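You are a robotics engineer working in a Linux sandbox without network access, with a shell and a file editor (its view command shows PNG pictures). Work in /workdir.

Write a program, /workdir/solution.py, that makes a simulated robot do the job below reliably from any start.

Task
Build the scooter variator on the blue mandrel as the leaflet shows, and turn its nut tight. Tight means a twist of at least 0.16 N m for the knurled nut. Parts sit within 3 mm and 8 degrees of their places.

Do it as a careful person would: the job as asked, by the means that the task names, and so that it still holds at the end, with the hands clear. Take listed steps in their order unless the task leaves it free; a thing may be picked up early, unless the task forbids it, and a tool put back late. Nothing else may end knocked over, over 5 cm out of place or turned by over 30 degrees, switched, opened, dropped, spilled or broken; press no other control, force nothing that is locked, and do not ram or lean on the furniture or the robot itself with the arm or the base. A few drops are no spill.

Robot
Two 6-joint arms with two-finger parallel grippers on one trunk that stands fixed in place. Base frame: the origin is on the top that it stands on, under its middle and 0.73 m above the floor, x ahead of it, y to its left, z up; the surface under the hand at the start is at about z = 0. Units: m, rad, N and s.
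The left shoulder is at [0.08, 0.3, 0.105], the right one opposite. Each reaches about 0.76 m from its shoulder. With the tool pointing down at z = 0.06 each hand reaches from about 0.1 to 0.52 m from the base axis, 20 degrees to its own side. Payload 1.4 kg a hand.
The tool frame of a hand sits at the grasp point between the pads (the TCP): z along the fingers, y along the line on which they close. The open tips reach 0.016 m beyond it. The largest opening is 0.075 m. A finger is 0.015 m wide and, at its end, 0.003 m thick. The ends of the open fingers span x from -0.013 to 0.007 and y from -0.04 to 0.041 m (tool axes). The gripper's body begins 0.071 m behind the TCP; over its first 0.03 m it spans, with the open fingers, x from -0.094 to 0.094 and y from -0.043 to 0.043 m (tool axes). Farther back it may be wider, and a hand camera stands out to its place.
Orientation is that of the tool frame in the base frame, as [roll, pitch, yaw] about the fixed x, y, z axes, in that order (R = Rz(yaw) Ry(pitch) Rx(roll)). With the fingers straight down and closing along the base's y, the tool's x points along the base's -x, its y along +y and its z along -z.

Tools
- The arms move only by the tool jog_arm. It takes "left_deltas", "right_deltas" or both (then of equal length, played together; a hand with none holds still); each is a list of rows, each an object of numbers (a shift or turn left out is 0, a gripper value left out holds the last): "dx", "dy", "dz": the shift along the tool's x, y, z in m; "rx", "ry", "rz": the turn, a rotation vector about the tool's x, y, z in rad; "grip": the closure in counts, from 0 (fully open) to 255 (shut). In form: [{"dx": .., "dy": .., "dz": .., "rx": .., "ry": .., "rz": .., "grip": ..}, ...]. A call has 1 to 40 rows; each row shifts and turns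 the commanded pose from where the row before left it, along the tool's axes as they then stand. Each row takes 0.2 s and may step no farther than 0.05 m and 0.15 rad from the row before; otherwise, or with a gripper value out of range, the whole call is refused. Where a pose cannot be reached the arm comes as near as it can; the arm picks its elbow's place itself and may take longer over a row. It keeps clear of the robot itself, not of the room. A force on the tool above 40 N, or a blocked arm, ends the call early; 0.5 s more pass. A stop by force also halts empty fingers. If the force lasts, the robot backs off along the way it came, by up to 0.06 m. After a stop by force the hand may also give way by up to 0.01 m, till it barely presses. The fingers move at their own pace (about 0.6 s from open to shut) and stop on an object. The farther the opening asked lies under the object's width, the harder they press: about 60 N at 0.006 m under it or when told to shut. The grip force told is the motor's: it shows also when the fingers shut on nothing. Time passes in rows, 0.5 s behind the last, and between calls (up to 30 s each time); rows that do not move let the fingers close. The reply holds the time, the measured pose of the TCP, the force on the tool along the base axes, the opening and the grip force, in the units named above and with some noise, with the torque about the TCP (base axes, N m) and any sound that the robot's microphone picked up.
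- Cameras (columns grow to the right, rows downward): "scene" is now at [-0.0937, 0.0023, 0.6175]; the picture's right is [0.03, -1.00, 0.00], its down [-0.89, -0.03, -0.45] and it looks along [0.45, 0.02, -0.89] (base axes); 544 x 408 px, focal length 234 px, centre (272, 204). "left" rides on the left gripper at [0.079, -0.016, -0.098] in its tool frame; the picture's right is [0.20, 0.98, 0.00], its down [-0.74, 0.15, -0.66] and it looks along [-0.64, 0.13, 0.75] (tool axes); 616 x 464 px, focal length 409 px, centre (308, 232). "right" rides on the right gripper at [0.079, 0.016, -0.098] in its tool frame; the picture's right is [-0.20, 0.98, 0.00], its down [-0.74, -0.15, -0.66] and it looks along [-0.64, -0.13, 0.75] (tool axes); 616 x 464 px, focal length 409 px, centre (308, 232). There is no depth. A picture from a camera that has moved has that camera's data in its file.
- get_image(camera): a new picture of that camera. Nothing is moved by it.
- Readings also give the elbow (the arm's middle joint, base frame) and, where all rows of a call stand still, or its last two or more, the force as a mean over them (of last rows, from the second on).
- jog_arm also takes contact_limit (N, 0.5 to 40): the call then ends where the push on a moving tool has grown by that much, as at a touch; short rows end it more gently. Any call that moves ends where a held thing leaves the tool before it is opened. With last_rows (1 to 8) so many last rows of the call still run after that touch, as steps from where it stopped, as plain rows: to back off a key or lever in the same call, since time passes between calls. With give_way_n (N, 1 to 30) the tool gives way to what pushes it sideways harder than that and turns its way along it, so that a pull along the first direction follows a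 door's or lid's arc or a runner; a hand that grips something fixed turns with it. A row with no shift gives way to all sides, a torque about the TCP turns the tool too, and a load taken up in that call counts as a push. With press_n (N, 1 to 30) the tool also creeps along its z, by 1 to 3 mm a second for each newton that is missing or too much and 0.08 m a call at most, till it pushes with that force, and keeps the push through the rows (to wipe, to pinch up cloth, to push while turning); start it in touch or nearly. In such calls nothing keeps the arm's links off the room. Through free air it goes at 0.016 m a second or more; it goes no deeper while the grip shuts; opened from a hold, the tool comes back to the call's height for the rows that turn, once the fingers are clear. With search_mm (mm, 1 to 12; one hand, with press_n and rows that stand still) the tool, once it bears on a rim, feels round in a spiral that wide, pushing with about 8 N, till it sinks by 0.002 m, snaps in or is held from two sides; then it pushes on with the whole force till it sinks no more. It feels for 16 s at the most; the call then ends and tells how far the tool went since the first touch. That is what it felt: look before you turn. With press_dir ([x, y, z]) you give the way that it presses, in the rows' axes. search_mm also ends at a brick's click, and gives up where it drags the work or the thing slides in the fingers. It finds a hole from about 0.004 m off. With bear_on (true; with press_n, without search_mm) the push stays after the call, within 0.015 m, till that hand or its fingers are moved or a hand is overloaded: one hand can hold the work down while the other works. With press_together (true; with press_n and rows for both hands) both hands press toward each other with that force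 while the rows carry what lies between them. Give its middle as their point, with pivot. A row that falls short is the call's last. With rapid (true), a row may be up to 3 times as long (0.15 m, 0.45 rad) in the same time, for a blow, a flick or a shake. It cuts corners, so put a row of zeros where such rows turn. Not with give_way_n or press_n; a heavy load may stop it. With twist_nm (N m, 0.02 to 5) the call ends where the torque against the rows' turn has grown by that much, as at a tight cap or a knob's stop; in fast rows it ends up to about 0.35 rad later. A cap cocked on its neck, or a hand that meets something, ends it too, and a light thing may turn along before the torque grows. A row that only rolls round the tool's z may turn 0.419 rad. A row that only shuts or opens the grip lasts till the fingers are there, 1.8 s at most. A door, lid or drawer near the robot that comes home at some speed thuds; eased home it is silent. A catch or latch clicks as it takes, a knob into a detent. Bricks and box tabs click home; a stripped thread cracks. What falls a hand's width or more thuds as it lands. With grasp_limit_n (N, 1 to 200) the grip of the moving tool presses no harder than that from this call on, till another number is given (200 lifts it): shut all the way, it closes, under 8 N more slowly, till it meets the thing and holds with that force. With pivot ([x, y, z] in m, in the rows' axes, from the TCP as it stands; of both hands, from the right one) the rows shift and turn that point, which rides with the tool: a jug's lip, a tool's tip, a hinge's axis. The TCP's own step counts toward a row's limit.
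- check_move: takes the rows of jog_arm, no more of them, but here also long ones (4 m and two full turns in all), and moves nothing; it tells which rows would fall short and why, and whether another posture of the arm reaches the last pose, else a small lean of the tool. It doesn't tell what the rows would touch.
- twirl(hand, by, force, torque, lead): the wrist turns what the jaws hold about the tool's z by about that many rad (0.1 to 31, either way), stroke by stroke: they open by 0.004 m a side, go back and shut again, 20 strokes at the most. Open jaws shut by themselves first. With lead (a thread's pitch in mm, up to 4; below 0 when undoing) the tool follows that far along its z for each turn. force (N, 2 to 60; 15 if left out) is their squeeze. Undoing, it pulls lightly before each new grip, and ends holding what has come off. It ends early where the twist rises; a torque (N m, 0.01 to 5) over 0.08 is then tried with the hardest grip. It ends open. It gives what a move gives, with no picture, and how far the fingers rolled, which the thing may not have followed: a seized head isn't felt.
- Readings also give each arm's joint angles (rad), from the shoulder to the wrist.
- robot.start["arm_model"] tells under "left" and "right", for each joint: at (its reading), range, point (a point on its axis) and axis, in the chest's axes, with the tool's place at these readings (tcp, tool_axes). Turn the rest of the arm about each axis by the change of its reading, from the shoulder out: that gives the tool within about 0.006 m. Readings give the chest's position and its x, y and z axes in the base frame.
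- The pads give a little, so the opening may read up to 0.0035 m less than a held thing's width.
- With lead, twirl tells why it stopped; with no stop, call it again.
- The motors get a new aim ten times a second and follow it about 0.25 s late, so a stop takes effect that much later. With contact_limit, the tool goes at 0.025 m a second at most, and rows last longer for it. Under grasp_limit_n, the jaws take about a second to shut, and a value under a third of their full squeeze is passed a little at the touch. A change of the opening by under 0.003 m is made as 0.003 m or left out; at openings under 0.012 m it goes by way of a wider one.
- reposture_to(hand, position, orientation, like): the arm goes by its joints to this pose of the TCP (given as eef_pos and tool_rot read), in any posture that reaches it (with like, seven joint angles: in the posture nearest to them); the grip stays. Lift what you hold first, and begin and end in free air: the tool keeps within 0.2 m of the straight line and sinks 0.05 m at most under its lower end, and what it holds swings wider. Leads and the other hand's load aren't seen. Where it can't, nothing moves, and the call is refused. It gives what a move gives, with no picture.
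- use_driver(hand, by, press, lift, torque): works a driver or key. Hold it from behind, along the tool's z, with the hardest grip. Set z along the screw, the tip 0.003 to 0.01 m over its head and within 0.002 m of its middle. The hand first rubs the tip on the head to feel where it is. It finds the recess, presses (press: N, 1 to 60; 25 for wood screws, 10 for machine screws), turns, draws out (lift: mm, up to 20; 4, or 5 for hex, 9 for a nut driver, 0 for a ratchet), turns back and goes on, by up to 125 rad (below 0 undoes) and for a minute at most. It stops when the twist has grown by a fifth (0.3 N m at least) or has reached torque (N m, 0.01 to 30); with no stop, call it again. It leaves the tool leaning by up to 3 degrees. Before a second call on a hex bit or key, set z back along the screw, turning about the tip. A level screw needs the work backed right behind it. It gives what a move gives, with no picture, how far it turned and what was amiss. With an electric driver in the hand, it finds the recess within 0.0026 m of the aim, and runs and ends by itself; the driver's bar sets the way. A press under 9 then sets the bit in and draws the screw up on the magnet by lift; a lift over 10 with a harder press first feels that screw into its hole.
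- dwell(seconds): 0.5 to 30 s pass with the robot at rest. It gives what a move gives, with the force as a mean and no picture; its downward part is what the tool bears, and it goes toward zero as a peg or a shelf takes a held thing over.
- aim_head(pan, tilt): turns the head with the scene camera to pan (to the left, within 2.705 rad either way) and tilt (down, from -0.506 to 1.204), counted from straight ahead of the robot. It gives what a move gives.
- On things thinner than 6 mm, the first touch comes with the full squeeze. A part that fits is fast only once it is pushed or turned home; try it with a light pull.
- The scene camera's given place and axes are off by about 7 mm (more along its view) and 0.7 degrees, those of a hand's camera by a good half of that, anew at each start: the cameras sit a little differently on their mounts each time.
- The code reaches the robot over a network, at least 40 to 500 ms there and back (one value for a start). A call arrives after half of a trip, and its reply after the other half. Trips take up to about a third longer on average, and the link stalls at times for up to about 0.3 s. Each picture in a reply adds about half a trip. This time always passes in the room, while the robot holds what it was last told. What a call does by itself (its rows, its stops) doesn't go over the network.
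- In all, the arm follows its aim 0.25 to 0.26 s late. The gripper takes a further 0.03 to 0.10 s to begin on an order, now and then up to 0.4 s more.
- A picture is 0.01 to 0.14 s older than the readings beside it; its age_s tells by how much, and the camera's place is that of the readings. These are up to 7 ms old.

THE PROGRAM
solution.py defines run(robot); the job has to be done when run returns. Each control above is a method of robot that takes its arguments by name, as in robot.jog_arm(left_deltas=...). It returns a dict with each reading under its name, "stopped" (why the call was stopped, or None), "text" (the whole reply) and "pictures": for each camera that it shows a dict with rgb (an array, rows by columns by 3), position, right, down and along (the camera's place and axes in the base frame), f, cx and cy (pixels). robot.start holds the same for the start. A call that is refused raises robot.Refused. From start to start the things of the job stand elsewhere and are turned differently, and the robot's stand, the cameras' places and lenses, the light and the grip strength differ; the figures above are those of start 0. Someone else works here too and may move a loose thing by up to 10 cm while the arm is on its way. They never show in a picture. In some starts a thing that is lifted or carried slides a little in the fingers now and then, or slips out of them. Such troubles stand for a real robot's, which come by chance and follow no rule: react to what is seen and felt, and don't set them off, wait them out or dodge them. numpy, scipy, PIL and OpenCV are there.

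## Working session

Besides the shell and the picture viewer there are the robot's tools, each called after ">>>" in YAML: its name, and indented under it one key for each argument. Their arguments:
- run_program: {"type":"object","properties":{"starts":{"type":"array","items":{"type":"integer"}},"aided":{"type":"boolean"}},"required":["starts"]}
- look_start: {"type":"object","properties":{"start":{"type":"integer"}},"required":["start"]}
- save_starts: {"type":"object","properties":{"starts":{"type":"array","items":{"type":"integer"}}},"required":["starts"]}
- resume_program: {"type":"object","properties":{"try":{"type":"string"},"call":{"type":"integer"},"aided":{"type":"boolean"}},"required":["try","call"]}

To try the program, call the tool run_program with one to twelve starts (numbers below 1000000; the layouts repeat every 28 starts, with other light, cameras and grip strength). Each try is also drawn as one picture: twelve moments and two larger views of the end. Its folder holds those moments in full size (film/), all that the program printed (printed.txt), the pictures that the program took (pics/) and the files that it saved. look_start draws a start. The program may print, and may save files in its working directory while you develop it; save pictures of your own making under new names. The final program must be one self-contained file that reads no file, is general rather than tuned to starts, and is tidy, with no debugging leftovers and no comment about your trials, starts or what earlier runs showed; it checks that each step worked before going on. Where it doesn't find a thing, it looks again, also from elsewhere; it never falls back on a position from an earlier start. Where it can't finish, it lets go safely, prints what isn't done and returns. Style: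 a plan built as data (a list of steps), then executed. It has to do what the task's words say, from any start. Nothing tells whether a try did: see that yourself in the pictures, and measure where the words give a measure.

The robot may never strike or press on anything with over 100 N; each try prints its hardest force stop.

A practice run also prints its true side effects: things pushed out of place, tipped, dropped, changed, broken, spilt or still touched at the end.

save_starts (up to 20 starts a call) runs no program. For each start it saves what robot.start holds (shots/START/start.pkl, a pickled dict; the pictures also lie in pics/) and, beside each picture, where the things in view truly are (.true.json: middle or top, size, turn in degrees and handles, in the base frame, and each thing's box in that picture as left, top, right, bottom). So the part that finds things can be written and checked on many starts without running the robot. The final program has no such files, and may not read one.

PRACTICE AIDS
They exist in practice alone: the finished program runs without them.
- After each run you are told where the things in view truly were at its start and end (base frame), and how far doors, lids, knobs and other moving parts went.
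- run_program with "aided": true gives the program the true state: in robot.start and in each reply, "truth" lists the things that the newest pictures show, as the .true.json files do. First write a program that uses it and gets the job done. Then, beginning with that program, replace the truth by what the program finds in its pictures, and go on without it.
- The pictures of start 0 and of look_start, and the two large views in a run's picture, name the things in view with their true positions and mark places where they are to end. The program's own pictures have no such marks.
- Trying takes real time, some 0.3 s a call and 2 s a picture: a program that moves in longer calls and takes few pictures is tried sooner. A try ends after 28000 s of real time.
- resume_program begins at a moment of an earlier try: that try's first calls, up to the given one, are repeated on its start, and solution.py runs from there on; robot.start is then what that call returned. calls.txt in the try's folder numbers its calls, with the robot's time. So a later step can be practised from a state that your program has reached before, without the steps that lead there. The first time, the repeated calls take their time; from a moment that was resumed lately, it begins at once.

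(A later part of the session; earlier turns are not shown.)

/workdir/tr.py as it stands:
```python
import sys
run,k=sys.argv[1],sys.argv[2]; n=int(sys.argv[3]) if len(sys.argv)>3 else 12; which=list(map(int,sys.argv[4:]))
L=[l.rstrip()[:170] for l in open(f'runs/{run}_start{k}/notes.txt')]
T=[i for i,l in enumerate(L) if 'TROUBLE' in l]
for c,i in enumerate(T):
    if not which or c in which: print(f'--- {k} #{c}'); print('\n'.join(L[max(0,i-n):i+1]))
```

>>> run_program:
  starts: [34,35,36,38,42,37]
  aided: true

```text
start 34: the program ran to its end; ended at 482 s after 291 calls; force stops 0; side effects: none; picture: runs/020_start34/film.png
truly, at the start (base frame, m): blue mandrel middle [0.312, 0.021, 0.065], turned -93.0 degrees; finned fixed pulley middle [0.422, 0.169, 0.036], turned -85.0 degrees; brass shim middle [0.21, 0.076, 0.017], turned -92.0 degrees; steel boss middle [0.466, 0.027, 0.017], turned 45.0 degrees; sliding pulley middle [0.267, 0.245, 0.024], turned 137.0 degrees; orange roller middle [0.271, 0.108, 0.01], turned 83.0 degrees; orange roller middle [0.132, -0.25, 0.01], turned 84.0 degrees; orange roller middle [0.2, 0.142, 0.01], turned -91.0 degrees; orange roller middle [0.34, -0.21, 0.01], turned -159.0 degrees; orange roller middle [0.186, -0.159, 0.008], turned -80.0 degrees; orange roller middle [0.152, -0.04, 0.01], turned 10.0 degrees; gold ramp plate middle [0.423, -0.117, 0.009], turned -20.0 degrees; white slide middle [0.218, 0.019, 0.009], turned -64.0 degrees; white slide middle [0.502, -0.261, 0.009], turned -160.0 degrees; white slide middle [0.295, -0.069, 0.009], turned -153.0 degrees; dark spacer middle [0.422, 0.264, 0.005], turned -130.0 degrees
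truly, at the end (base frame, m): blue mandrel middle [0.377, 0.004, 0.065], turned -93.0 degrees; finned fixed pulley middle [0.422, 0.169, 0.036], turned -85.0 degrees; brass shim middle [0.21, 0.076, 0.017], turned -92.0 degrees; steel boss middle [0.466, 0.027, 0.017], turned 45.0 degrees; sliding pulley middle [0.267, 0.245, 0.024], turned 137.0 degrees; orange roller middle [0.271, 0.108, 0.01], turned 83.0 degrees; orange roller middle [0.132, -0.25, 0.01], turned 84.0 degrees; orange roller middle [0.2, 0.142, 0.01], turned -91.0 degrees; orange roller middle [0.34, -0.21, 0.01], turned -159.0 degrees; orange roller middle [0.186, -0.159, 0.008], turned -80.0 degrees; orange roller middle [0.152, -0.04, 0.01], turned 10.0 degrees; gold ramp plate middle [0.423, -0.117, 0.009], turned -20.0 degrees; white slide middle [0.218, 0.019, 0.009], turned -64.0 degrees; white slide middle [0.502, -0.261, 0.009], turned -160.0 degrees; white slide middle [0.295, -0.069, 0.009], turned -153.0 degrees; dark spacer middle [0.422, 0.264, 0.005], turned -130.0 degrees
put on the fixed pulley: the mandrel is not seen.
A view is left out: the mandrel is not seen.
A view is left out: the mandrel is not seen.
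A view is left out: the mandrel is not seen.
A view is left out: the mandrel is not seen.
put on the fixed pulley: the mandrel is not seen.
A view is left out: the mandrel is not seen.
A view is left out: the mandrel is not seen.
A view is left out: the mandrel is not seen.
A view is left out: the mandrel is not seen.
put on the fixed pulley: the mandrel is not seen.
A view is left out: the mandrel is not seen.
A view is left out: the mandrel is not seen.
A view is left out: the mandrel is not seen.
A view is left out: the mandrel is not seen.
put on the fixed pulley: the mandrel is not seen.
A view is left out: the mandrel is not seen.
A view is left out: the mandrel is not seen.
A view is left out: the mandrel is not seen.
A view is left out: the mandrel is not seen.
put on the fixed pulley: the mandrel is not seen.
Not done: put on the fixed pulley; put on the shim; put on the boss; make room round the stack; put on the sliding pulley; put in roller 1 of 6; put in roller 2 of 6; put in roller 3 of 6; put in roller 4 of 6; put in roller 5 of 6; put in roller 6 of 6; check the rollers; put on the ramp plate; true up the ramp plate; put on slide 1 of 3; put on slide 2 of 3; put on slide 3 of 3; put on the spacer; start the nut; turn the nut tight

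start 35: the program ran to its end; ended at 1435 s after 1032 calls; force stops 0; side effects: none; picture: runs/020_start35/film.png
truly, at the start (base frame, m): blue mandrel middle [0.342, 0.046, 0.065], turned 168.0 degrees; finned fixed pulley middle [0.441, 0.222, 0.036], turned -99.0 degrees; steel boss middle [0.451, -0.116, 0.017], turned -113.0 degrees; sliding pulley middle [0.282, 0.308, 0.024], turned -14.0 degrees; orange roller middle [0.059, -0.057, 0.01], turned -66.0 degrees; orange roller middle [0.131, 0.025, 0.01], turned 143.0 degrees; orange roller middle [0.485, -0.263, 0.01], turned -95.0 degrees; orange roller middle [0.13, -0.148, 0.01], turned -161.0 degrees; orange roller middle [0.412, -0.218, 0.01], turned 157.0 degrees; gold ramp plate middle [0.364, -0.094, 0.009], turned 149.0 degrees; white slide middle [0.195, -0.237, 0.009], turned -117.0 degrees; white slide middle [0.45, -0.164, 0.009], turned 161.0 degrees; dark spacer middle [0.115, 0.176, 0.005], turned 108.0 degrees; knurled nut middle [0.455, 0.045, 0.007], turned -166.0 degrees; black finned cylinder middle [0.4, -0.351, 0.034], turned -90.0 degrees; pulley rest middle [0.441, 0.222, 0.022], turned -99.0 degrees
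truly, at the end (base frame, m): blue mandrel middle [0.342, 0.046, 0.065], turned 168.0 degrees; finned fixed pulley middle [0.342, 0.047, 0.044], turned -12.0 degrees; steel boss middle [0.342, 0.046, 0.075], turned -125.0 degrees; sliding pulley middle [0.342, 0.046, 0.078], turned -71.0 degrees; orange roller middle [0.37, 0.04, 0.077], turned 169.0 degrees; orange roller middle [0.351, 0.02, 0.077], turned -71.0 degrees; orange roller middle [0.333, 0.072, 0.077], turned 109.0 degrees; orange roller middle [0.36, 0.066, 0.077], turned 49.0 degrees; orange roller middle [0.315, 0.051, 0.077], turned -11.0 degrees; orange roller middle [0.325, 0.026, 0.077], turned -131.0 degrees; gold ramp plate middle [0.364, -0.094, 0.009], turned 149.0 degrees; white slide middle [0.181, 0.003, 0.009], turned 63.0 degrees; white slide middle [0.195, -0.237, 0.009], turned -117.0 degrees; white slide middle [0.45, -0.164, 0.009], turned 161.0 degrees; dark spacer middle [0.115, 0.176, 0.005], turned 108.0 degrees; dome nut middle [0.225, -0.515, 0.013], turned -90.0 degrees
truly, parts that move: door lever turns from 0 (shut) to 40 (open) degrees: -0 at the start, -0 to -0 on the way, -0 at the end
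The left arm keeps its aim: it found no way there; nothing moved
put in roller 3 of 6: the left arm stopped: out of reach.
put in roller 3 of 6: the roller is not in its place.
check the rollers: the roller cannot be taken to its place.
check the rollers: the roller cannot be taken to its place.
check the rollers: the roller cannot be taken to its place.
check the rollers: the roller cannot be taken to its place.
check the rollers: the roller cannot be taken to its place.
Not done: check the rollers; put on the ramp plate; true up the ramp plate; put on slide 1 of 3; put on slide 2 of 3; put on slide 3 of 3; put on the spacer; start the nut; turn the nut tight

start 36: the program ran to its end; ended at 1872 s after 985 calls; force stops 0; side effects: none; picture: runs/020_start36/film.png
truly, at the start (base frame, m): blue mandrel middle [0.277, 0.092, 0.065], turned -91.0 degrees; finned fixed pulley middle [0.382, 0.243, 0.036], turned -81.0 degrees; brass shim middle [0.1, 0.088, 0.017], turned -113.0 degrees; steel boss middle [0.165, 0.114, 0.017], turned 17.0 degrees; sliding pulley middle [0.223, 0.313, 0.024], turned -45.0 degrees; orange roller middle [0.375, -0.154, 0.01], turned 45.0 degrees; orange roller middle [0.365, -0.05, 0.01], turned 155.0 degrees; orange roller middle [0.412, -0.065, 0.01], turned -53.0 degrees; orange roller middle [0.377, 0.062, 0.01], turned 89.0 degrees; orange roller middle [0.26, -0.074, 0.01], turned 30.0 degrees; orange roller middle [0.18, -0.156, 0.018], turned -37.0 degrees; gold ramp plate middle [0.099, -0.132, 0.009], turned -99.0 degrees; white slide middle [0.122, 0.012, 0.009], turned 50.0 degrees; white slide middle [0.419, 0.051, 0.009], turned 72.0 degrees; white slide middle [0.38, 0.102, 0.009],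 turned -140.0 degrees; dark spacer middle [0.112, 0.154, 0.005], turned 56.0 degrees
truly, at the end (base frame, m): blue mandrel middle [0.277, 0.092, 0.065], turned -91.0 degrees; finned fixed pulley middle [0.277, 0.092, 0.044], turned 12.0 degrees; sliding pulley middle [0.277, 0.092, 0.078], turned -136.0 degrees; orange roller middle [0.257, 0.073, 0.077], turned 43.0 degrees; orange roller middle [0.251, 0.1, 0.077], turned -16.0 degrees; orange roller middle [0.27, 0.118, 0.077], turned -78.0 degrees; gold ramp plate middle [0.277, 0.092, 0.096], turned -16.0 degrees; white slide middle [0.267, 0.057, 0.095], turned -106.0 degrees; white slide middle [0.252, 0.118, 0.095], turned 134.0 degrees; dark spacer middle [0.277, 0.092, 0.11], turned 42.0 degrees; knurled nut middle [0.277, 0.092, 0.123], turned -77.0 degrees; copper head gasket middle [0.18, -0.377, 0.018], turned -90.0 degrees; gasket rest middle [0.18, -0.325, 0.009], turned -90.0 degrees; black finned cylinder middle [0.35, -0.301, 0.034], turned -90.0 degrees; black reed valve middle [0.265, -0.74, 0.028], turned -90.0 degrees; green base gasket middle [0.18, -0.273, 0.018], turned -90.0 degrees
put on slide 1 of 3: the slide is not in its place.
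The variator is built and its nut is tight.

start 38: the program ran to its end; ended at 1635 s after 1010 calls; force stops 0; side effects: none; picture: runs/020_start38/film.png
truly, at the start (base frame, m): blue mandrel middle [0.289, 0.123, 0.065], turned -84.0 degrees; finned fixed pulley middle [0.373, 0.363, 0.036], turned -114.0 degrees; brass shim middle [0.364, 0.238, 0.017], turned -85.0 degrees; steel boss middle [0.039, 0.087, 0.017], turned 77.0 degrees; sliding pulley middle [0.207, 0.355, 0.024], turned -103.0 degrees; orange roller middle [0.112, -0.097, 0.01], turned 18.0 degrees; orange roller middle [0.436, -0.085, 0.01], turned -62.0 degrees; orange roller middle [0.193, -0.141, 0.01], turned -94.0 degrees; orange roller middle [0.489, -0.022, 0.01], turned -32.0 degrees; orange roller middle [0.159, 0.104, 0.01], turned -143.0 degrees; orange roller middle [0.438, 0.009, 0.01], turned -94.0 degrees; gold ramp plate middle [0.363, -0.008, 0.009], turned -7.0 degrees; white slide middle [0.444, -0.042, 0.009], turned -30.0 degrees; white slide middle [0.363, -0.102, 0.009], turned 130.0 degrees; white slide middle [0.118, -0.135, 0.009], turned 61.0 degrees; dark spacer middle [0.44, 0.18, 0.005], turned 115.0 degrees
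truly, at the end (base frame, m): blue mandrel middle [0.277, 0.184, 0.065], turned -86.0 degrees; finned fixed pulley middle [0.278, 0.185, 0.044], turned -37.0 degrees; sliding pulley middle [0.278, 0.185, 0.078], turned 121.0 degrees; orange roller middle [0.25, 0.184, 0.077], turned 1.0 degrees; gold ramp plate middle [0.277, 0.185, 0.096], turned 1.0 degrees; white slide middle [0.279, 0.148, 0.095], turned -88.0 degrees; white slide middle [0.309, 0.204, 0.095], turned 31.0 degrees; white slide middle [0.246, 0.202, 0.095], turned 151.0 degrees; dark spacer middle [0.277, 0.184, 0.11], turned 141.0 degrees; knurled nut middle [0.277, 0.184, 0.123], turned 90.0 degrees; dome nut middle [0.225, -0.462, 0.013], turned -90.0 degrees; dome nut middle [0.225, -0.415, 0.013], turned -90.0 degrees; copper head gasket middle [0.23, -0.327, 0.018], turned -90.0 degrees; pulley rest middle [0.373, 0.363, 0.022], turned -114.0 degrees; gasket rest middle [0.23, -0.275, 0.009], turned -90.0 degrees; green base gasket middle [0.23, -0.223, 0.018], turned -90.0 degrees
The variator is built and its nut is tight.

start 42: the program ran to its end; ended at 1672 s after 1039 calls; force stops 0; side effects: none; picture: runs/020_start42/film.png
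truly, at the start (base frame, m): blue mandrel middle [0.305, 0.108, 0.065], turned -96.0 degrees; finned fixed pulley middle [0.416, 0.332, 0.036], turned -66.0 degrees; brass shim middle [0.273, 0.23, 0.017], turned -92.0 degrees; steel boss middle [0.464, 0.005, 0.017], turned 114.0 degrees; sliding pulley middle [0.211, 0.356, 0.024], turned 157.0 degrees; orange roller middle [0.309, 0.37, 0.01], turned 25.0 degrees; orange roller middle [0.371, -0.112, 0.01], turned 110.0 degrees; orange roller middle [0.156, 0.143, 0.01], turned 72.0 degrees; orange roller middle [0.347, -0.053, 0.01], turned -114.0 degrees; orange roller middle [0.156, 0.098, 0.01], turned 172.0 degrees; orange roller middle [0.483, -0.177, 0.01], turned 150.0 degrees; gold ramp plate middle [0.444, 0.082, 0.009], turned 89.0 degrees; white slide middle [0.108, -0.04, 0.009], turned -111.0 degrees; white slide middle [0.399, 0.197, 0.009], turned -105.0 degrees; white slide middle [0.322, 0.017, 0.009], turned -26.0 degrees; dark spacer middle [0.138, 0.041, 0.005], turned -103.0 degrees
truly, at the end (base frame, m): blue mandrel middle [0.305, 0.108, 0.065], turned -96.0 degrees; finned fixed pulley middle [0.305, 0.108, 0.044], turned 36.0 degrees; sliding pulley middle [0.304, 0.109, 0.078], turned 49.0 degrees; orange roller middle [0.277, 0.114, 0.077], turned 171.0 degrees; orange roller middle [0.314, 0.082, 0.077], turned 109.0 degrees; orange roller middle [0.287, 0.088, 0.077], turned -131.0 degrees; gold ramp plate middle [0.304, 0.109, 0.096], turned 50.0 degrees; white slide middle [0.332, 0.085, 0.095], turned -41.0 degrees; white slide middle [0.27, 0.097, 0.095], turned -160.0 degrees; white slide middle [0.311, 0.144, 0.095], turned 80.0 degrees; dark spacer middle [0.304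, 0.109, 0.11], turned -70.0 degrees; knurled nut middle [0.305, 0.108, 0.123], turned -17.0 degrees; dome nut middle [0.225, -0.462, 0.013], turned -90.0 degrees; dome nut middle [0.225, -0.415, 0.013], turned -90.0 degrees; copper head gasket middle [0.23, -0.327, 0.018], turned -90.0 degrees; reed valve rest middle [0.315, -0.69, 0.015], turned -90.0 degrees
The variator is built and its nut is tight.

start 37: the program ran to its end; ended at 1728 s after 1068 calls; force stops 0; side effects: none; picture: runs/020_start37/film.png
truly, at the start (base frame, m): blue mandrel middle [0.348, 0.136, 0.065], turned -117.0 degrees; finned fixed pulley middle [0.371, 0.317, 0.036], turned -77.0 degrees; brass shim middle [0.241, 0.243, 0.017], turned -91.0 degrees; steel boss middle [0.395, -0.021, 0.017], turned -108.0 degrees; sliding pulley middle [0.208, 0.426, 0.024], turned -1.0 degrees; orange roller middle [0.145, 0.302, 0.01], turned 126.0 degrees; orange roller middle [0.297, 0.01, 0.008], turned 39.0 degrees; orange roller middle [0.241, 0.15, 0.01], turned -24.0 degrees; orange roller middle [0.2, 0.118, 0.01], turned 158.0 degrees; orange roller middle [0.172, -0.035, 0.01], turned -92.0 degrees; orange roller middle [0.17, 0.199, 0.01], turned 116.0 degrees; gold ramp plate middle [0.429, -0.119, 0.009], turned 107.0 degrees; white slide middle [0.157, 0.06, 0.009], turned 84.0 degrees; white slide middle [0.115, -0.047, 0.009], turned 135.0 degrees; white slide middle [0.224, 0.04, 0.009], turned -36.0 degrees; dark spacer middle [0.115, 0.147, 0.005], turned 71.0 degrees
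truly, at the end (base frame, m): blue mandrel middle [0.349, 0.136, 0.065], turned -118.0 degrees; finned fixed pulley middle [0.348, 0.136, 0.044], turned 24.0 degrees; sliding pulley middle [0.348, 0.136, 0.078], turned -117.0 degrees; orange roller middle [0.335, 0.111, 0.077], turned -118.0 degrees; orange roller middle [0.321, 0.135, 0.077], turned 3.0 degrees; orange roller middle [0.334, 0.159, 0.077], turned -57.0 degrees; gold ramp plate middle [0.348, 0.136, 0.096], turned 123.0 degrees; white slide middle [0.316, 0.153, 0.095], turned 154.0 degrees; white slide middle [0.35, 0.1, 0.095], turned -88.0 degrees; dark spacer middle [0.348, 0.136, 0.11], turned 151.0 degrees; knurled nut middle [0.349, 0.136, 0.123], turned 122.0 degrees; dome nut middle [0.225, -0.462, 0.013], turned -90.0 degrees; dome nut middle [0.225, -0.415, 0.013], turned -90.0 degrees; copper head gasket middle [0.23, -0.327, 0.018], turned -90.0 degrees; black reed valve middle [0.315, -0.69, 0.028], turned -90.0 degrees; reed valve rest middle [0.315, -0.69, 0.015], turned -90.0 degrees
The variator is built and its nut is tight.
```

```bash
cd /workdir; for k in 34 35 36 37 38 42; do tail -1 runs/020_start$k/notes.txt; done; head -40 runs/020_start34/notes.txt | cut -c1-170; python tr.py 020 35 12 0 1 2 | cut -c1-170
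```

```text
[291 482] cpu 53 real 544 MB 217
[1032 1435] cpu 630 real 2388 MB 218
[985 1872] cpu 221 real 3088 MB 216
[1068 1728] cpu 216 real 3000 MB 217
[1010 1635] cpu 195 real 2747 MB 218
[1039 1672] cpu 198 real 2869 MB 217
[0 0] ===== 0 find the parts
[4 5] fingers left 0.82 [ 1.6 -0.2 -6.3]
[12 16] fingers right 0.8 [ 2.7 -4.3 -5.5]
[147 203] stock sliding pulley [267.8 246.2  -0.8] 0.6 True
[147 203] stock ramp plate [ 421.9 -116.8   -4.5] 0.76 True
[147 203] stock fixed pulley [421.9 169.3  22. ] 0.77 True
[147 203] stock mandrel [312.7  21.2  -3.4] 0.37 True
[147 203] stock shim [210.1  76.3  13.9] 0.73 True
[147 203] stock spacer [422.2 264.5  -1.7] 0.7 True
[147 203] stock roller [ 184.9 -157.5   -3. ] 0.69 True
[147 203] stock nut [ 132.1 -166.6   -2.2] 0.67 True
[147 203] stock roller [ 123.5 -247.8    7.9] 0.6 True
[147 203] stock roller [192.5 142.9   7.2] 0.57 True
[147 203] stock roller [263.4 109.4   7.6] 0.57 True
[147 203] stock roller [150.3 -31.7   8. ] 0.56 True
[147 203] stock slide [218.6  19.5  -0. ] 0.56 True
[147 203] stock roller [ 336.3 -202.4    6.7] 0.54 True
[147 203] stock boss [465.3  26.3  -1.6] 0.51 True
[147 203] stock slide [294.1 -67.4  -1.2] 0.47 True
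[147 203] stock slide [ 498.2 -260.7   -1.1] 0.46 True
[147 203] stock spacer [ 131.9 -169.2    0.9] 0.26 False
[147 203] review sliding pulley 0.61 [ 0.5 -0.1  2.1]
[147 203] review ramp plate 0.76 [0.4 0.  3.3]
[147 203] review fixed pulley 0.77 [ 0.3 -0.3  2.9]
[147 203] review shim 0.73 [0.6 0.2 1.7]
[147 203] review spacer 0.7 [ 0.8 -0.4  2.1]
[147 203] review roller 0.7 [ 0.4 -0.6  1.3]
[147 203] review nut 0.67 [ 0.4 -0.5  1.5]
[147 203] review roller 0.62 [ 0.4 -1.2  1.1]
[147 203] review roller 0.58 [ 0.4 -0.   1.1]
[147 203] review roller 0.58 [0.7 0.1 1.7]
[147 203] review roller 0.57 [ 0.2 -0.3  0.8]
[147 203] review slide 0.56 [0.3 0.1 1.1]
[147 203] review roller 0.55 [ 0.5 -0.3  1.5]
[147 203] review boss 0.6 [0.7 0.6 1.5]
[147 203] review slide 0.47 [ 0.6 -0.4  2.1]
[147 203] review slide 0.6 [1.9 0.3 1.1]
[147 203] stock mandrel [312.6  21.5  -1. ] 0.43 True
[147 203] ===== 1 make room round the mandrel
[150 203] ===== 2 put on the fixed pulley
--- 35 #0
[442 597] stack  0.53 1098 [ 0.1  0.1 -0.9 -0.1  0.8  0.1]
[442 597] aim [-0.3  0.1  1.1] 0.7
[443 599] sink 5 [-0.5 -0.3  0.   2.5 -1.7 -2.3] [1.3, 0.4, 3.7]
[446 602] stack  0.5 1221 [-0.2  0.4  0.1 -0.3  0.7  4.4]
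[446 602] seated roller 0.59 54 [ 0.1 -0.4  0.3 -0.1  0.  -0.9]
[446 602]    truth [-17.5 -22.7   1. ] tilt 11 90.5 yaw 110.0 -11.6
[446 602]    truth [-0.5 -0.7  1. ] tilt 23 90.5 yaw -11.0 -11.6
[447 604] ===== 9 put in roller 3 of 6
[529 604] stage roller left 25 1.14 0.0 [ 49.2 -62.3  10. ] [346.7 332.   23.1]
[541 642] part roller 0.64 194 [-1.3 -0.1  4.9 -0.   0.1  0.2]
[541 642]    truth [-4.3 -2.5  4.9] tilt 0 89.9 yaw -66.0 114.3
[542 644] at grip [-0.4  1.2 -1.8 -1.5 -2.7  3.3]
[544 646] TROUBLE the left arm stopped: out of reach
--- 35 #1
[627 696] part roller 0.73 168 [-1.4 -0.8  2.   0.1 -0.1 -0.5]
[627 696]    truth [-2.9 -2.3  1.4] tilt 0 89.8 yaw -66.0 28.7
[628 698] at grip [ 0.7 -0.5 -0.2 -3.2 -4.9 -0.7]
[628 698] at grip [ 0.7 -0.5 -0.2 -3.2 -4.9 -0.7]
[629 699] gap 18.5 20.0
[631 701] hold roller 0.6 60 [-0.4  0.1  0.2 -0.3 -1.6  0.5]
[631 701]    truth [-0.8 -2.4  2. ] tilt 0 88.3 yaw -66.0 22.8
[635 708] hold roller 0.57 62 [ 0.2  0.1 -0.   0.7  0.9 -1.1]
[635 708]    truth [-2.3  0.5 -4.5] tilt 3 90.6 yaw -173.0 74.8
[637 712] put down [-0.3 -0.  -0.3 -1.2 -1.1 -2.9]
[640 714] part roller 0.06 75 [-0.2  8.4 -8.   0.  -0.  -4.1]
[640 714]    truth [ -2.5 -15.7  -6. ] tilt 90 90.0 yaw 169.0 82.2
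[640 714] TROUBLE the roller is not in its place
--- 35 #2
[919 1115] again roller 0.62 373 [-45.5 -17.   -1.9 -35.7  96.8 -43.3]
[919 1115]    truth [-1.9 -3.  -2.1] tilt 15 90.9 yaw -11.0 170.0
[919 1115]    truth [-11.9  22.   -2.1] tilt 56 90.9 yaw -131.0 170.0
[919 1115] again roller 0.62 373 [ -8.9  25.4  -2.7 109.9  39.5  82. ]
[919 1115]    truth [-1.9 -3.  -2.1] tilt 15 90.9 yaw -11.0 170.0
[919 1115]    truth [-11.9  22.   -2.1] tilt 56 90.9 yaw -131.0 170.0
[919 1115] again roller 0.62 373 [-54.7   9.5  -1.9  17.6  97.8  -0.5]
[919 1115]    truth [-1.9 -3.  -2.1] tilt 15 90.9 yaw -11.0 170.0
[919 1115]    truth [-11.9  22.   -2.1] tilt 56 90.9 yaw -131.0 170.0
[919 1115] again roller 0.62 373 [-36.4  30.7  -2.2  67.4  79.2  42.3]
[919 1115]    truth [-1.9 -3.  -2.1] tilt 15 90.9 yaw -11.0 170.0
[919 1115]    truth [-11.9  22.   -2.1] tilt 56 90.9 yaw -131.0 170.0
[919 1115] TROUBLE the roller cannot be taken to its place
```

```bash
cd /workdir && sed -n 41,80p runs/020_start34/notes.txt | cut -c1-150; cat src/g_fit.py src/i_survey.py
```

```text
[154 238] part fixed pulley 0.69 309 [ 0.5 -2.5 -0.6 -0.1  0.  -0.5]
[154 238]    truth [ 0.7 -2.4 -1.1] tilt 0 0.1 yaw -85.0 10.8
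[156 238] plan fixed pulley 0 0.89 0.0 [-0.2  0.2  2.3  0.4  0.8  1.6] [ 1.5  0.4  2.   0.8  2.3 -1.5]
[162 252] stack  0.05 617 [13.3 -7.7  2.8 -0.4 -0.7  0. ]
[162 252] TROUBLE the mandrel is not seen
[169 267] stack  0.06 613 [-66.5  38.1  11.8   1.3   0.9   0. ]
[181 285] stack  0.06 446 [-3.4 -8.1 -0.4 -0.1  0.1  0. ]
[181 285] stack  0.06 475 [13.7 -7.5  1.1 -0.2 -0.8  0. ]
[181 285] stack  0.08 435 [ 8.5  7.3 -4.1  0.   0.1  0. ]
[185 293] part fixed pulley 0.7 309 [ 1.2  2.6  1.3  0.1 -0.1  0.5]
[185 293]    truth [1.9 0.2 0.2] tilt 0 0.1 yaw -85.0 11.3
[187 293] plan fixed pulley 0 0.89 0.0 [-0.2  0.2  2.3  0.4  0.8  1.6] [ 1.5  0.4  2.   0.8  2.3 -1.5]
[193 307] stack  0.05 617 [13.2 -8.   2.8 -0.  -0.6  0. ]
[193 307] TROUBLE the mandrel is not seen
[200 323] stack  0.05 482 [43.3 -9.8  4.3  0.2 -1.1  0. ]
[212 341] stack  0.04 464 [ 0.6  5.9 -0.4  0.1  0.3  0. ]
[212 341] stack  0.06 440 [-1.7  0.6 -0.5  0.  -0.1  0. ]
[212 341] stack  0.03 477 [ 8.2 -8.8  2.4  0.1 -0.2  0. ]
[216 350] part fixed pulley 0.7 308 [ 0.2  1.  -0.1  0.2 -0.1  0.1]
[216 350]    truth [2.1 1.2 0.1] tilt 0 0.3 yaw -85.0 11.3
[218 350] plan fixed pulley 0 0.89 0.0 [-0.2  0.2  2.3  0.4  0.8  1.6] [ 1.5  0.4  2.   0.8  2.3 -1.5]
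[224 363] stack  0.05 619 [13.1 -7.5  3.2 -0.2 -0.5  0. ]
[224 363] TROUBLE the mandrel is not seen
[231 379] stack  0.07 614 [-66.9  38.1  12.2   1.3   1.1   0. ]
[243 396] stack  0.04 462 [-0.   2.8 -0.5  0.1  0.3  0. ]
[243 396] stack  0.06 461 [ 0.7 -2.6 -0.6 -0.2  0.6  0. ]
[243 396] stack  0.08 447 [ 7.7  6.2 -3.3 -0.1  0.4  0. ]
[247 403] part fixed pulley 0.7 309 [-0.2 -1.   0.3 -0.3  0.  -0.1]
[247 403]    truth [1.9 0.2 0.4] tilt 0 0.2 yaw -85.0 11.2
[249 403] plan fixed pulley 0 0.89 0.0 [-0.2  0.2  2.3  0.4  0.8  1.6] [ 1.5  0.4  2.   0.8  2.3 -1.5]
[255 417] stack  0.05 619 [13.3 -7.6  3.4 -0.2 -0.5  0. ]
[255 417] TROUBLE the mandrel is not seen
[262 433] stack  0.05 613 [-66.5  37.7  12.9   1.2   0.9   0. ]
[274 448] stack  0.04 468 [-0.1  3.5 -0.4  0.2  0.2  0. ]
[274 448] stack  0.06 620 [ 27.5 -10.4  11.9  -1.3  -1.7   0. ]
[274 448] stack  0.06 433 [-1.9  4.8 -2.2  0.3  0.   0. ]
[278 455] part fixed pulley 0.71 308 [ 0.   1.4 -0.4  0.3 -0.   0.2]
[278 455]    truth [1.9 1.6 0.1] tilt 0 0.3 yaw -85.0 11.4
[280 455] plan fixed pulley 0 0.89 0.0 [-0.2  0.2  2.3  0.4  0.8  1.6] [ 1.5  0.4  2.   0.8  2.3 -1.5]
[286 468] stack  0.05 619 [13.1 -7.5  3.5 -0.2 -0.4  0. ]
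# ---------------------------------------------------------------- fitting shapes to pictures

LEVEL = np.eye(3)[:2]


def freedom(shift, turn, axes=np.eye(3)):
    """How far a pose may be off along (mm) and about (degrees) these axes, as the columns of a matrix of twists."""
    return np.kron(np.eye(2), axes) * np.r_[np.multiply(shift, MM), np.multiply(turn, DEG)]


def nudge_about(pose, twist, pivot):
    return Pose(pivot).nudged(twist) @ pose.shifted(-pivot)


def visible_edges(shape, pose, view, screens, margin=0.7 * MM):
    """The shape's edge points and tangents, in its own frame, that the view shows past the screens (shape, pose)."""
    points, tangents = shape.outline(pose.inv()(view.camera.p))
    seen = view.shows(pose(points), margin)
    for screen, place in screens:
        seen[seen] = ~screen.hides(place.inv()(pose(points[seen])), place.inv()(view.camera.p))
    seen &= norm(np.cross(tangents, unit(points - pose.inv()(view.camera.p)))) > 0.2
    return points[seen], tangents[seen]


def in_picture(view, pose, points, tangents):
    pixels = view.project(pose(points))
    return pixels, unit((view.project(pose(points + 1e-4 * tangents)) - pixels)[:, ::-1] * [1e3, -1e3])


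def screens_before(shape, pose, view, screens):
    """Those of the screens that may hide something of the shape."""
    middle, size = pose(shape.middle), shape.radius + shape.height / 2
    return [(screen, place) for screen, place in screens
            if screen.hull.hides(place.inv()([middle]), place.inv()(view.camera.p), size)[0]]


def search(shape, poses, views, reach, screens=(), axes=LEVEL):
    """Shifts the poses along two axes, within reach, to where their edges fit well; gives these poses, the best first."""
    step = np.clip(reach / 9, 0.6 * MM, max(1.2 * MM, shape.radius / 12))
    line = step * np.arange(-round(reach / step), round(reach / step) + 1)
    shifts = np.array(list(itertools.product(line, line))) @ axes
    sums, counts = np.zeros((len(poses), len(shifts))), np.zeros(len(poses))
    middle = poses[0](shape.middle)
    for view in views:
        moves = view.project(middle + shifts) - view.project(middle)
        edges = Edges(view, np.concatenate([pose(shape.hull.corners) for pose in poses]), abs(moves).max() + 6)
        field = edges.softened(max(0.5, 0.45 * step * view.f / norm(middle - view.camera.p)))
        near, outlined = screens_before(shape, poses[0], view, screens), None
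        for k, pose in enumerate(poses):
            if outlined is None or norm(pose.p - outlined.p) > 5 * MM or (pose.R * outlined.R).sum() < 2.985:
                outlined, (points, tangents) = pose, visible_edges(shape, pose, view, near, min(reach / 2, 2 * MM))
            every = len(points) // 300 + 1
            if len(points):
                pixels, normals = in_picture(view, pose, points[::every], tangents[::every])
                sums[k] += every * edges.sample(field, pixels[:, None] + moves, normals)[0].sum(0)
                counts[k] += len(points)
    scores = sums / (counts + 0.3 * counts.max() + 1)[:, None]
    peaks = scores == ndimage.maximum_filter(scores.reshape(-1, len(line), len(line)), (1, 5, 5)).reshape(scores.shape)
    return [poses[k].shifted(shifts[j]) for k, j in np.argwhere(peaks)[np.argsort(-scores[peaks])[:8]]]


Fit = namedtuple('Fit', 'pose score count')


def fit(shape, pose, views, free, screens=(), reaches=(4, 3, 2, 2, 1.5, 1.5), guess=None):
    """Moves the pose, as far as it is free, till the shape's edges lie on those in the pictures.

    With several views, each may also be a little off by itself. The guess, if given, is the middle of the freedom.
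    """
    pivot, guess = (guess or pose)(shape.middle), guess or pose
    values = np.zeros(6 + 2 * len(views))
    values[:6] = np.linalg.lstsq(free, pose.shifted(-pivot) @ Pose(guess.inv()(pivot)) - Pose(R=guess.R), 1e-6)[0]
    edges = [Edges(view, pose(shape.hull.corners), 20) for view in views]
    near = [screens_before(shape, pose, view, screens) for view in views]
    slack = max(1.2, views[0].f * MM / norm(views[0].camera.p - pivot)) * (len(views) > 1)
    for turn, reach in enumerate(reaches):
        if turn % 3 == 0:
            seen = [visible_edges(shape, pose, view, screens) for view, screens in zip(views, near)]
        matrix, vector, qualities = np.eye(len(values)), -values, []
        for k, (view, (points, tangents)) in enumerate(zip(views, seen)):
            if len(points):
                own = np.r_[:6, 6 + 2 * k, 7 + 2 * k]
                pixels, normals = in_picture(view, pose, points, tangents)
                miss, quality = edges[k].nearest(pixels + slack * values[own[6:]], normals, reach)
                local = (pose(points) - view.camera.p) @ view.camera.R
                pull = np.c_[normals, -(normals * local[:, :2]).sum(1) / local[:, 2]] * view.f / local[:, 2:]
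                pull = pull @ view.camera.R.T
                slopes = np.c_[np.c_[pull, np.cross(pose(points) - pose(shape.middle), pull)] @ free, slack * normals]
                weighted = slopes.T * quality / (1 + (2 * miss / reach) ** 2)
                matrix[np.ix_(own, own)] += weighted @ slopes
                vector[own] += weighted @ miss
                qualities.append(quality)
        values = values + np.linalg.solve(matrix, vector)
        pose = nudge_about(guess, free @ values[:6], pivot)
    qualities = np.concatenate([[], *qualities])
    return Fit(pose, qualities.sum() / (len(qualities) + 10), len(qualities))


def locate(shape, poses, views, reach, free, screens=(), axes=LEVEL, count=4, **options):
    """The best of the fits that begin at the likeliest shifts of these poses."""
    return max((fit(shape, pose, views, free, screens, **options)
                for pose in search(shape, poses, views, reach, screens, axes)[:count]), key=lambda found: found.score)
# ---------------------------------------------------------------- the survey

def unknown_bench(middle):
    """Obstacle points that cover whatever may stand on the bench, for moves before it has been seen."""
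    x, y = np.mgrid[-0.1:0.8:0.025, -0.9:0.9:0.025].reshape(2, -1)
    return np.r_[ROBOT_BODY, np.c_[x, y, np.maximum(np.interp(x, (0.45, 0.55), (0.15, 0.3)),
                                                    np.interp(middle - y, (0.38, 0.46), (0.15, 0.24)))]]


def beyond_survey(middle):
    """Obstacle points that cover the next workplace; the survey sees it too poorly to map thin things there."""
    return np.mgrid[0.22:0.5:0.02, middle - 0.48:middle - 0.8:-0.02, 0.08:0.21:0.04].reshape(3, -1).T


def bench_tint(views, middle):
    x, y = np.mgrid[0.12:0.42:0.005, -0.25:0.25:0.005].reshape(2, -1)
    return np.median(np.concatenate([view.tint_at(np.c_[x, y + middle, 0 * x]) for view in views]), 0)


def safe_view(arm, target, options, obstacles):
    """The joint readings for the first safe one of these views (distance, heading, tilt, roll) with a free sight."""
    around = obstacles[norm((obstacles - target)[:, :2]) > 60 * MM]
    for distance, *angles in options:
        q = arm.viewpoint(target, distance, *np.multiply(angles, DEG))
        if arm.leeway(q) > 0.03 and arm.clearance(q, 0.0, obstacles) > 20 * MM:
            if angles[1] < 46 or distance_to_line(around, target, arm.pose(q)(arm.mount.p)) > 20 * MM:
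                return q
    return None


def steep_view(arm, target, roll, obstacles, height=0.35):
    """The steepest safe view of a place on the bench, with the camera rolled to about this side."""
    options = sorted(itertools.product((0.35, 0.42, 0.3), range(-135, 181, 45), range(0, 46, 9), range(-150, 151, 20)),
                     key=lambda option: 200 * abs(option[0] - height) + option[2] + 0.1 * abs(option[3] - roll))
    return safe_view(arm, target, [(high / np.cos(tilt * DEG), heading, tilt, turn)
                                   for high, heading, tilt, turn in options], obstacles)


def close_view(arm, target, tilts, side, obstacles):
    """A close and safe view of a place, at one of these tilts from plumb and from about this side."""
    headings = sorted(range(-100, 101, 20), key=lambda heading: abs(heading - side))
    options = [(distance, heading, tilt, heading + roll) for some in (headings[:4], headings[4:])
               for tilt, distance, heading, roll in itertools.product(tilts, (0.2, 0.25, 0.3), some, (0, 30, -30, 60, -60))]
    return safe_view(arm, target, options, obstacles)


def bench_targets(arm, middle):
    """Places all over the arm's share of the bench."""
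    targets = [np.array([x, y, 0]) for x in (0.08, 0.24, 0.39, 0.53) for y in middle + np.linspace(-0.33, 0.3, 5)]
    return [p for p in targets if 0.12 < norm(p - arm.base) < 0.6 and p[1] * arm.side > -0.16]


def bench_stops(arm, middle, obstacles, shift=(0, 0)):
    """Steep views of the arm's share of the bench; a shift also changes their rolls."""
    return [steep_view(arm, p + [*shift, 0], 100 * (-1) ** k * np.cos(bearing(np.array(shift))), obstacles)
            for k, p in enumerate(bench_targets(arm, middle))]


def survey_stops(arm, middle, obstacles):
    """Steep views of the bench, and slanted ones that bring every joint into play."""
    stops = bench_stops(arm, middle, obstacles)
    if stops:
        heading = bearing(np.mean(bench_targets(arm, middle), 0) - arm.base)
        for radius, lean, swing, tip, roll in ((0.2, 15, 0, 0, 0), (0.3, 30, -20, -25, 10), (0.3, 30, 20, 25, -10),
                                               (0.33, 55, -15, 10, 75), (0.33, 55, 15, -10, -75), (0.2, 20, 0, 30, 50)):
            q = arm.posture(heading, radius, 0.23, lean * DEG) + np.array([swing, 0, 0, 0, tip, roll]) * DEG
            if arm.leeway(q) > 0.03 and arm.clearance(q, 0.0, obstacles) > 20 * MM:
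                stops.append(q)
    return stops


def mandrel_side(pictures):
    """The y of the bluest round patch that the head's pictures show on the bench; None if there is none."""
    views = [View(picture) for picture in pictures]
    for view in views:
        view.bench_tint = bench_tint(views, 0.05)
    spots = colour_spots(MANDREL, views, Grid((0.12, -0.5), (0.4, 1.15), 4 * MM))
    return spots[0][1] if len(spots) else None
```

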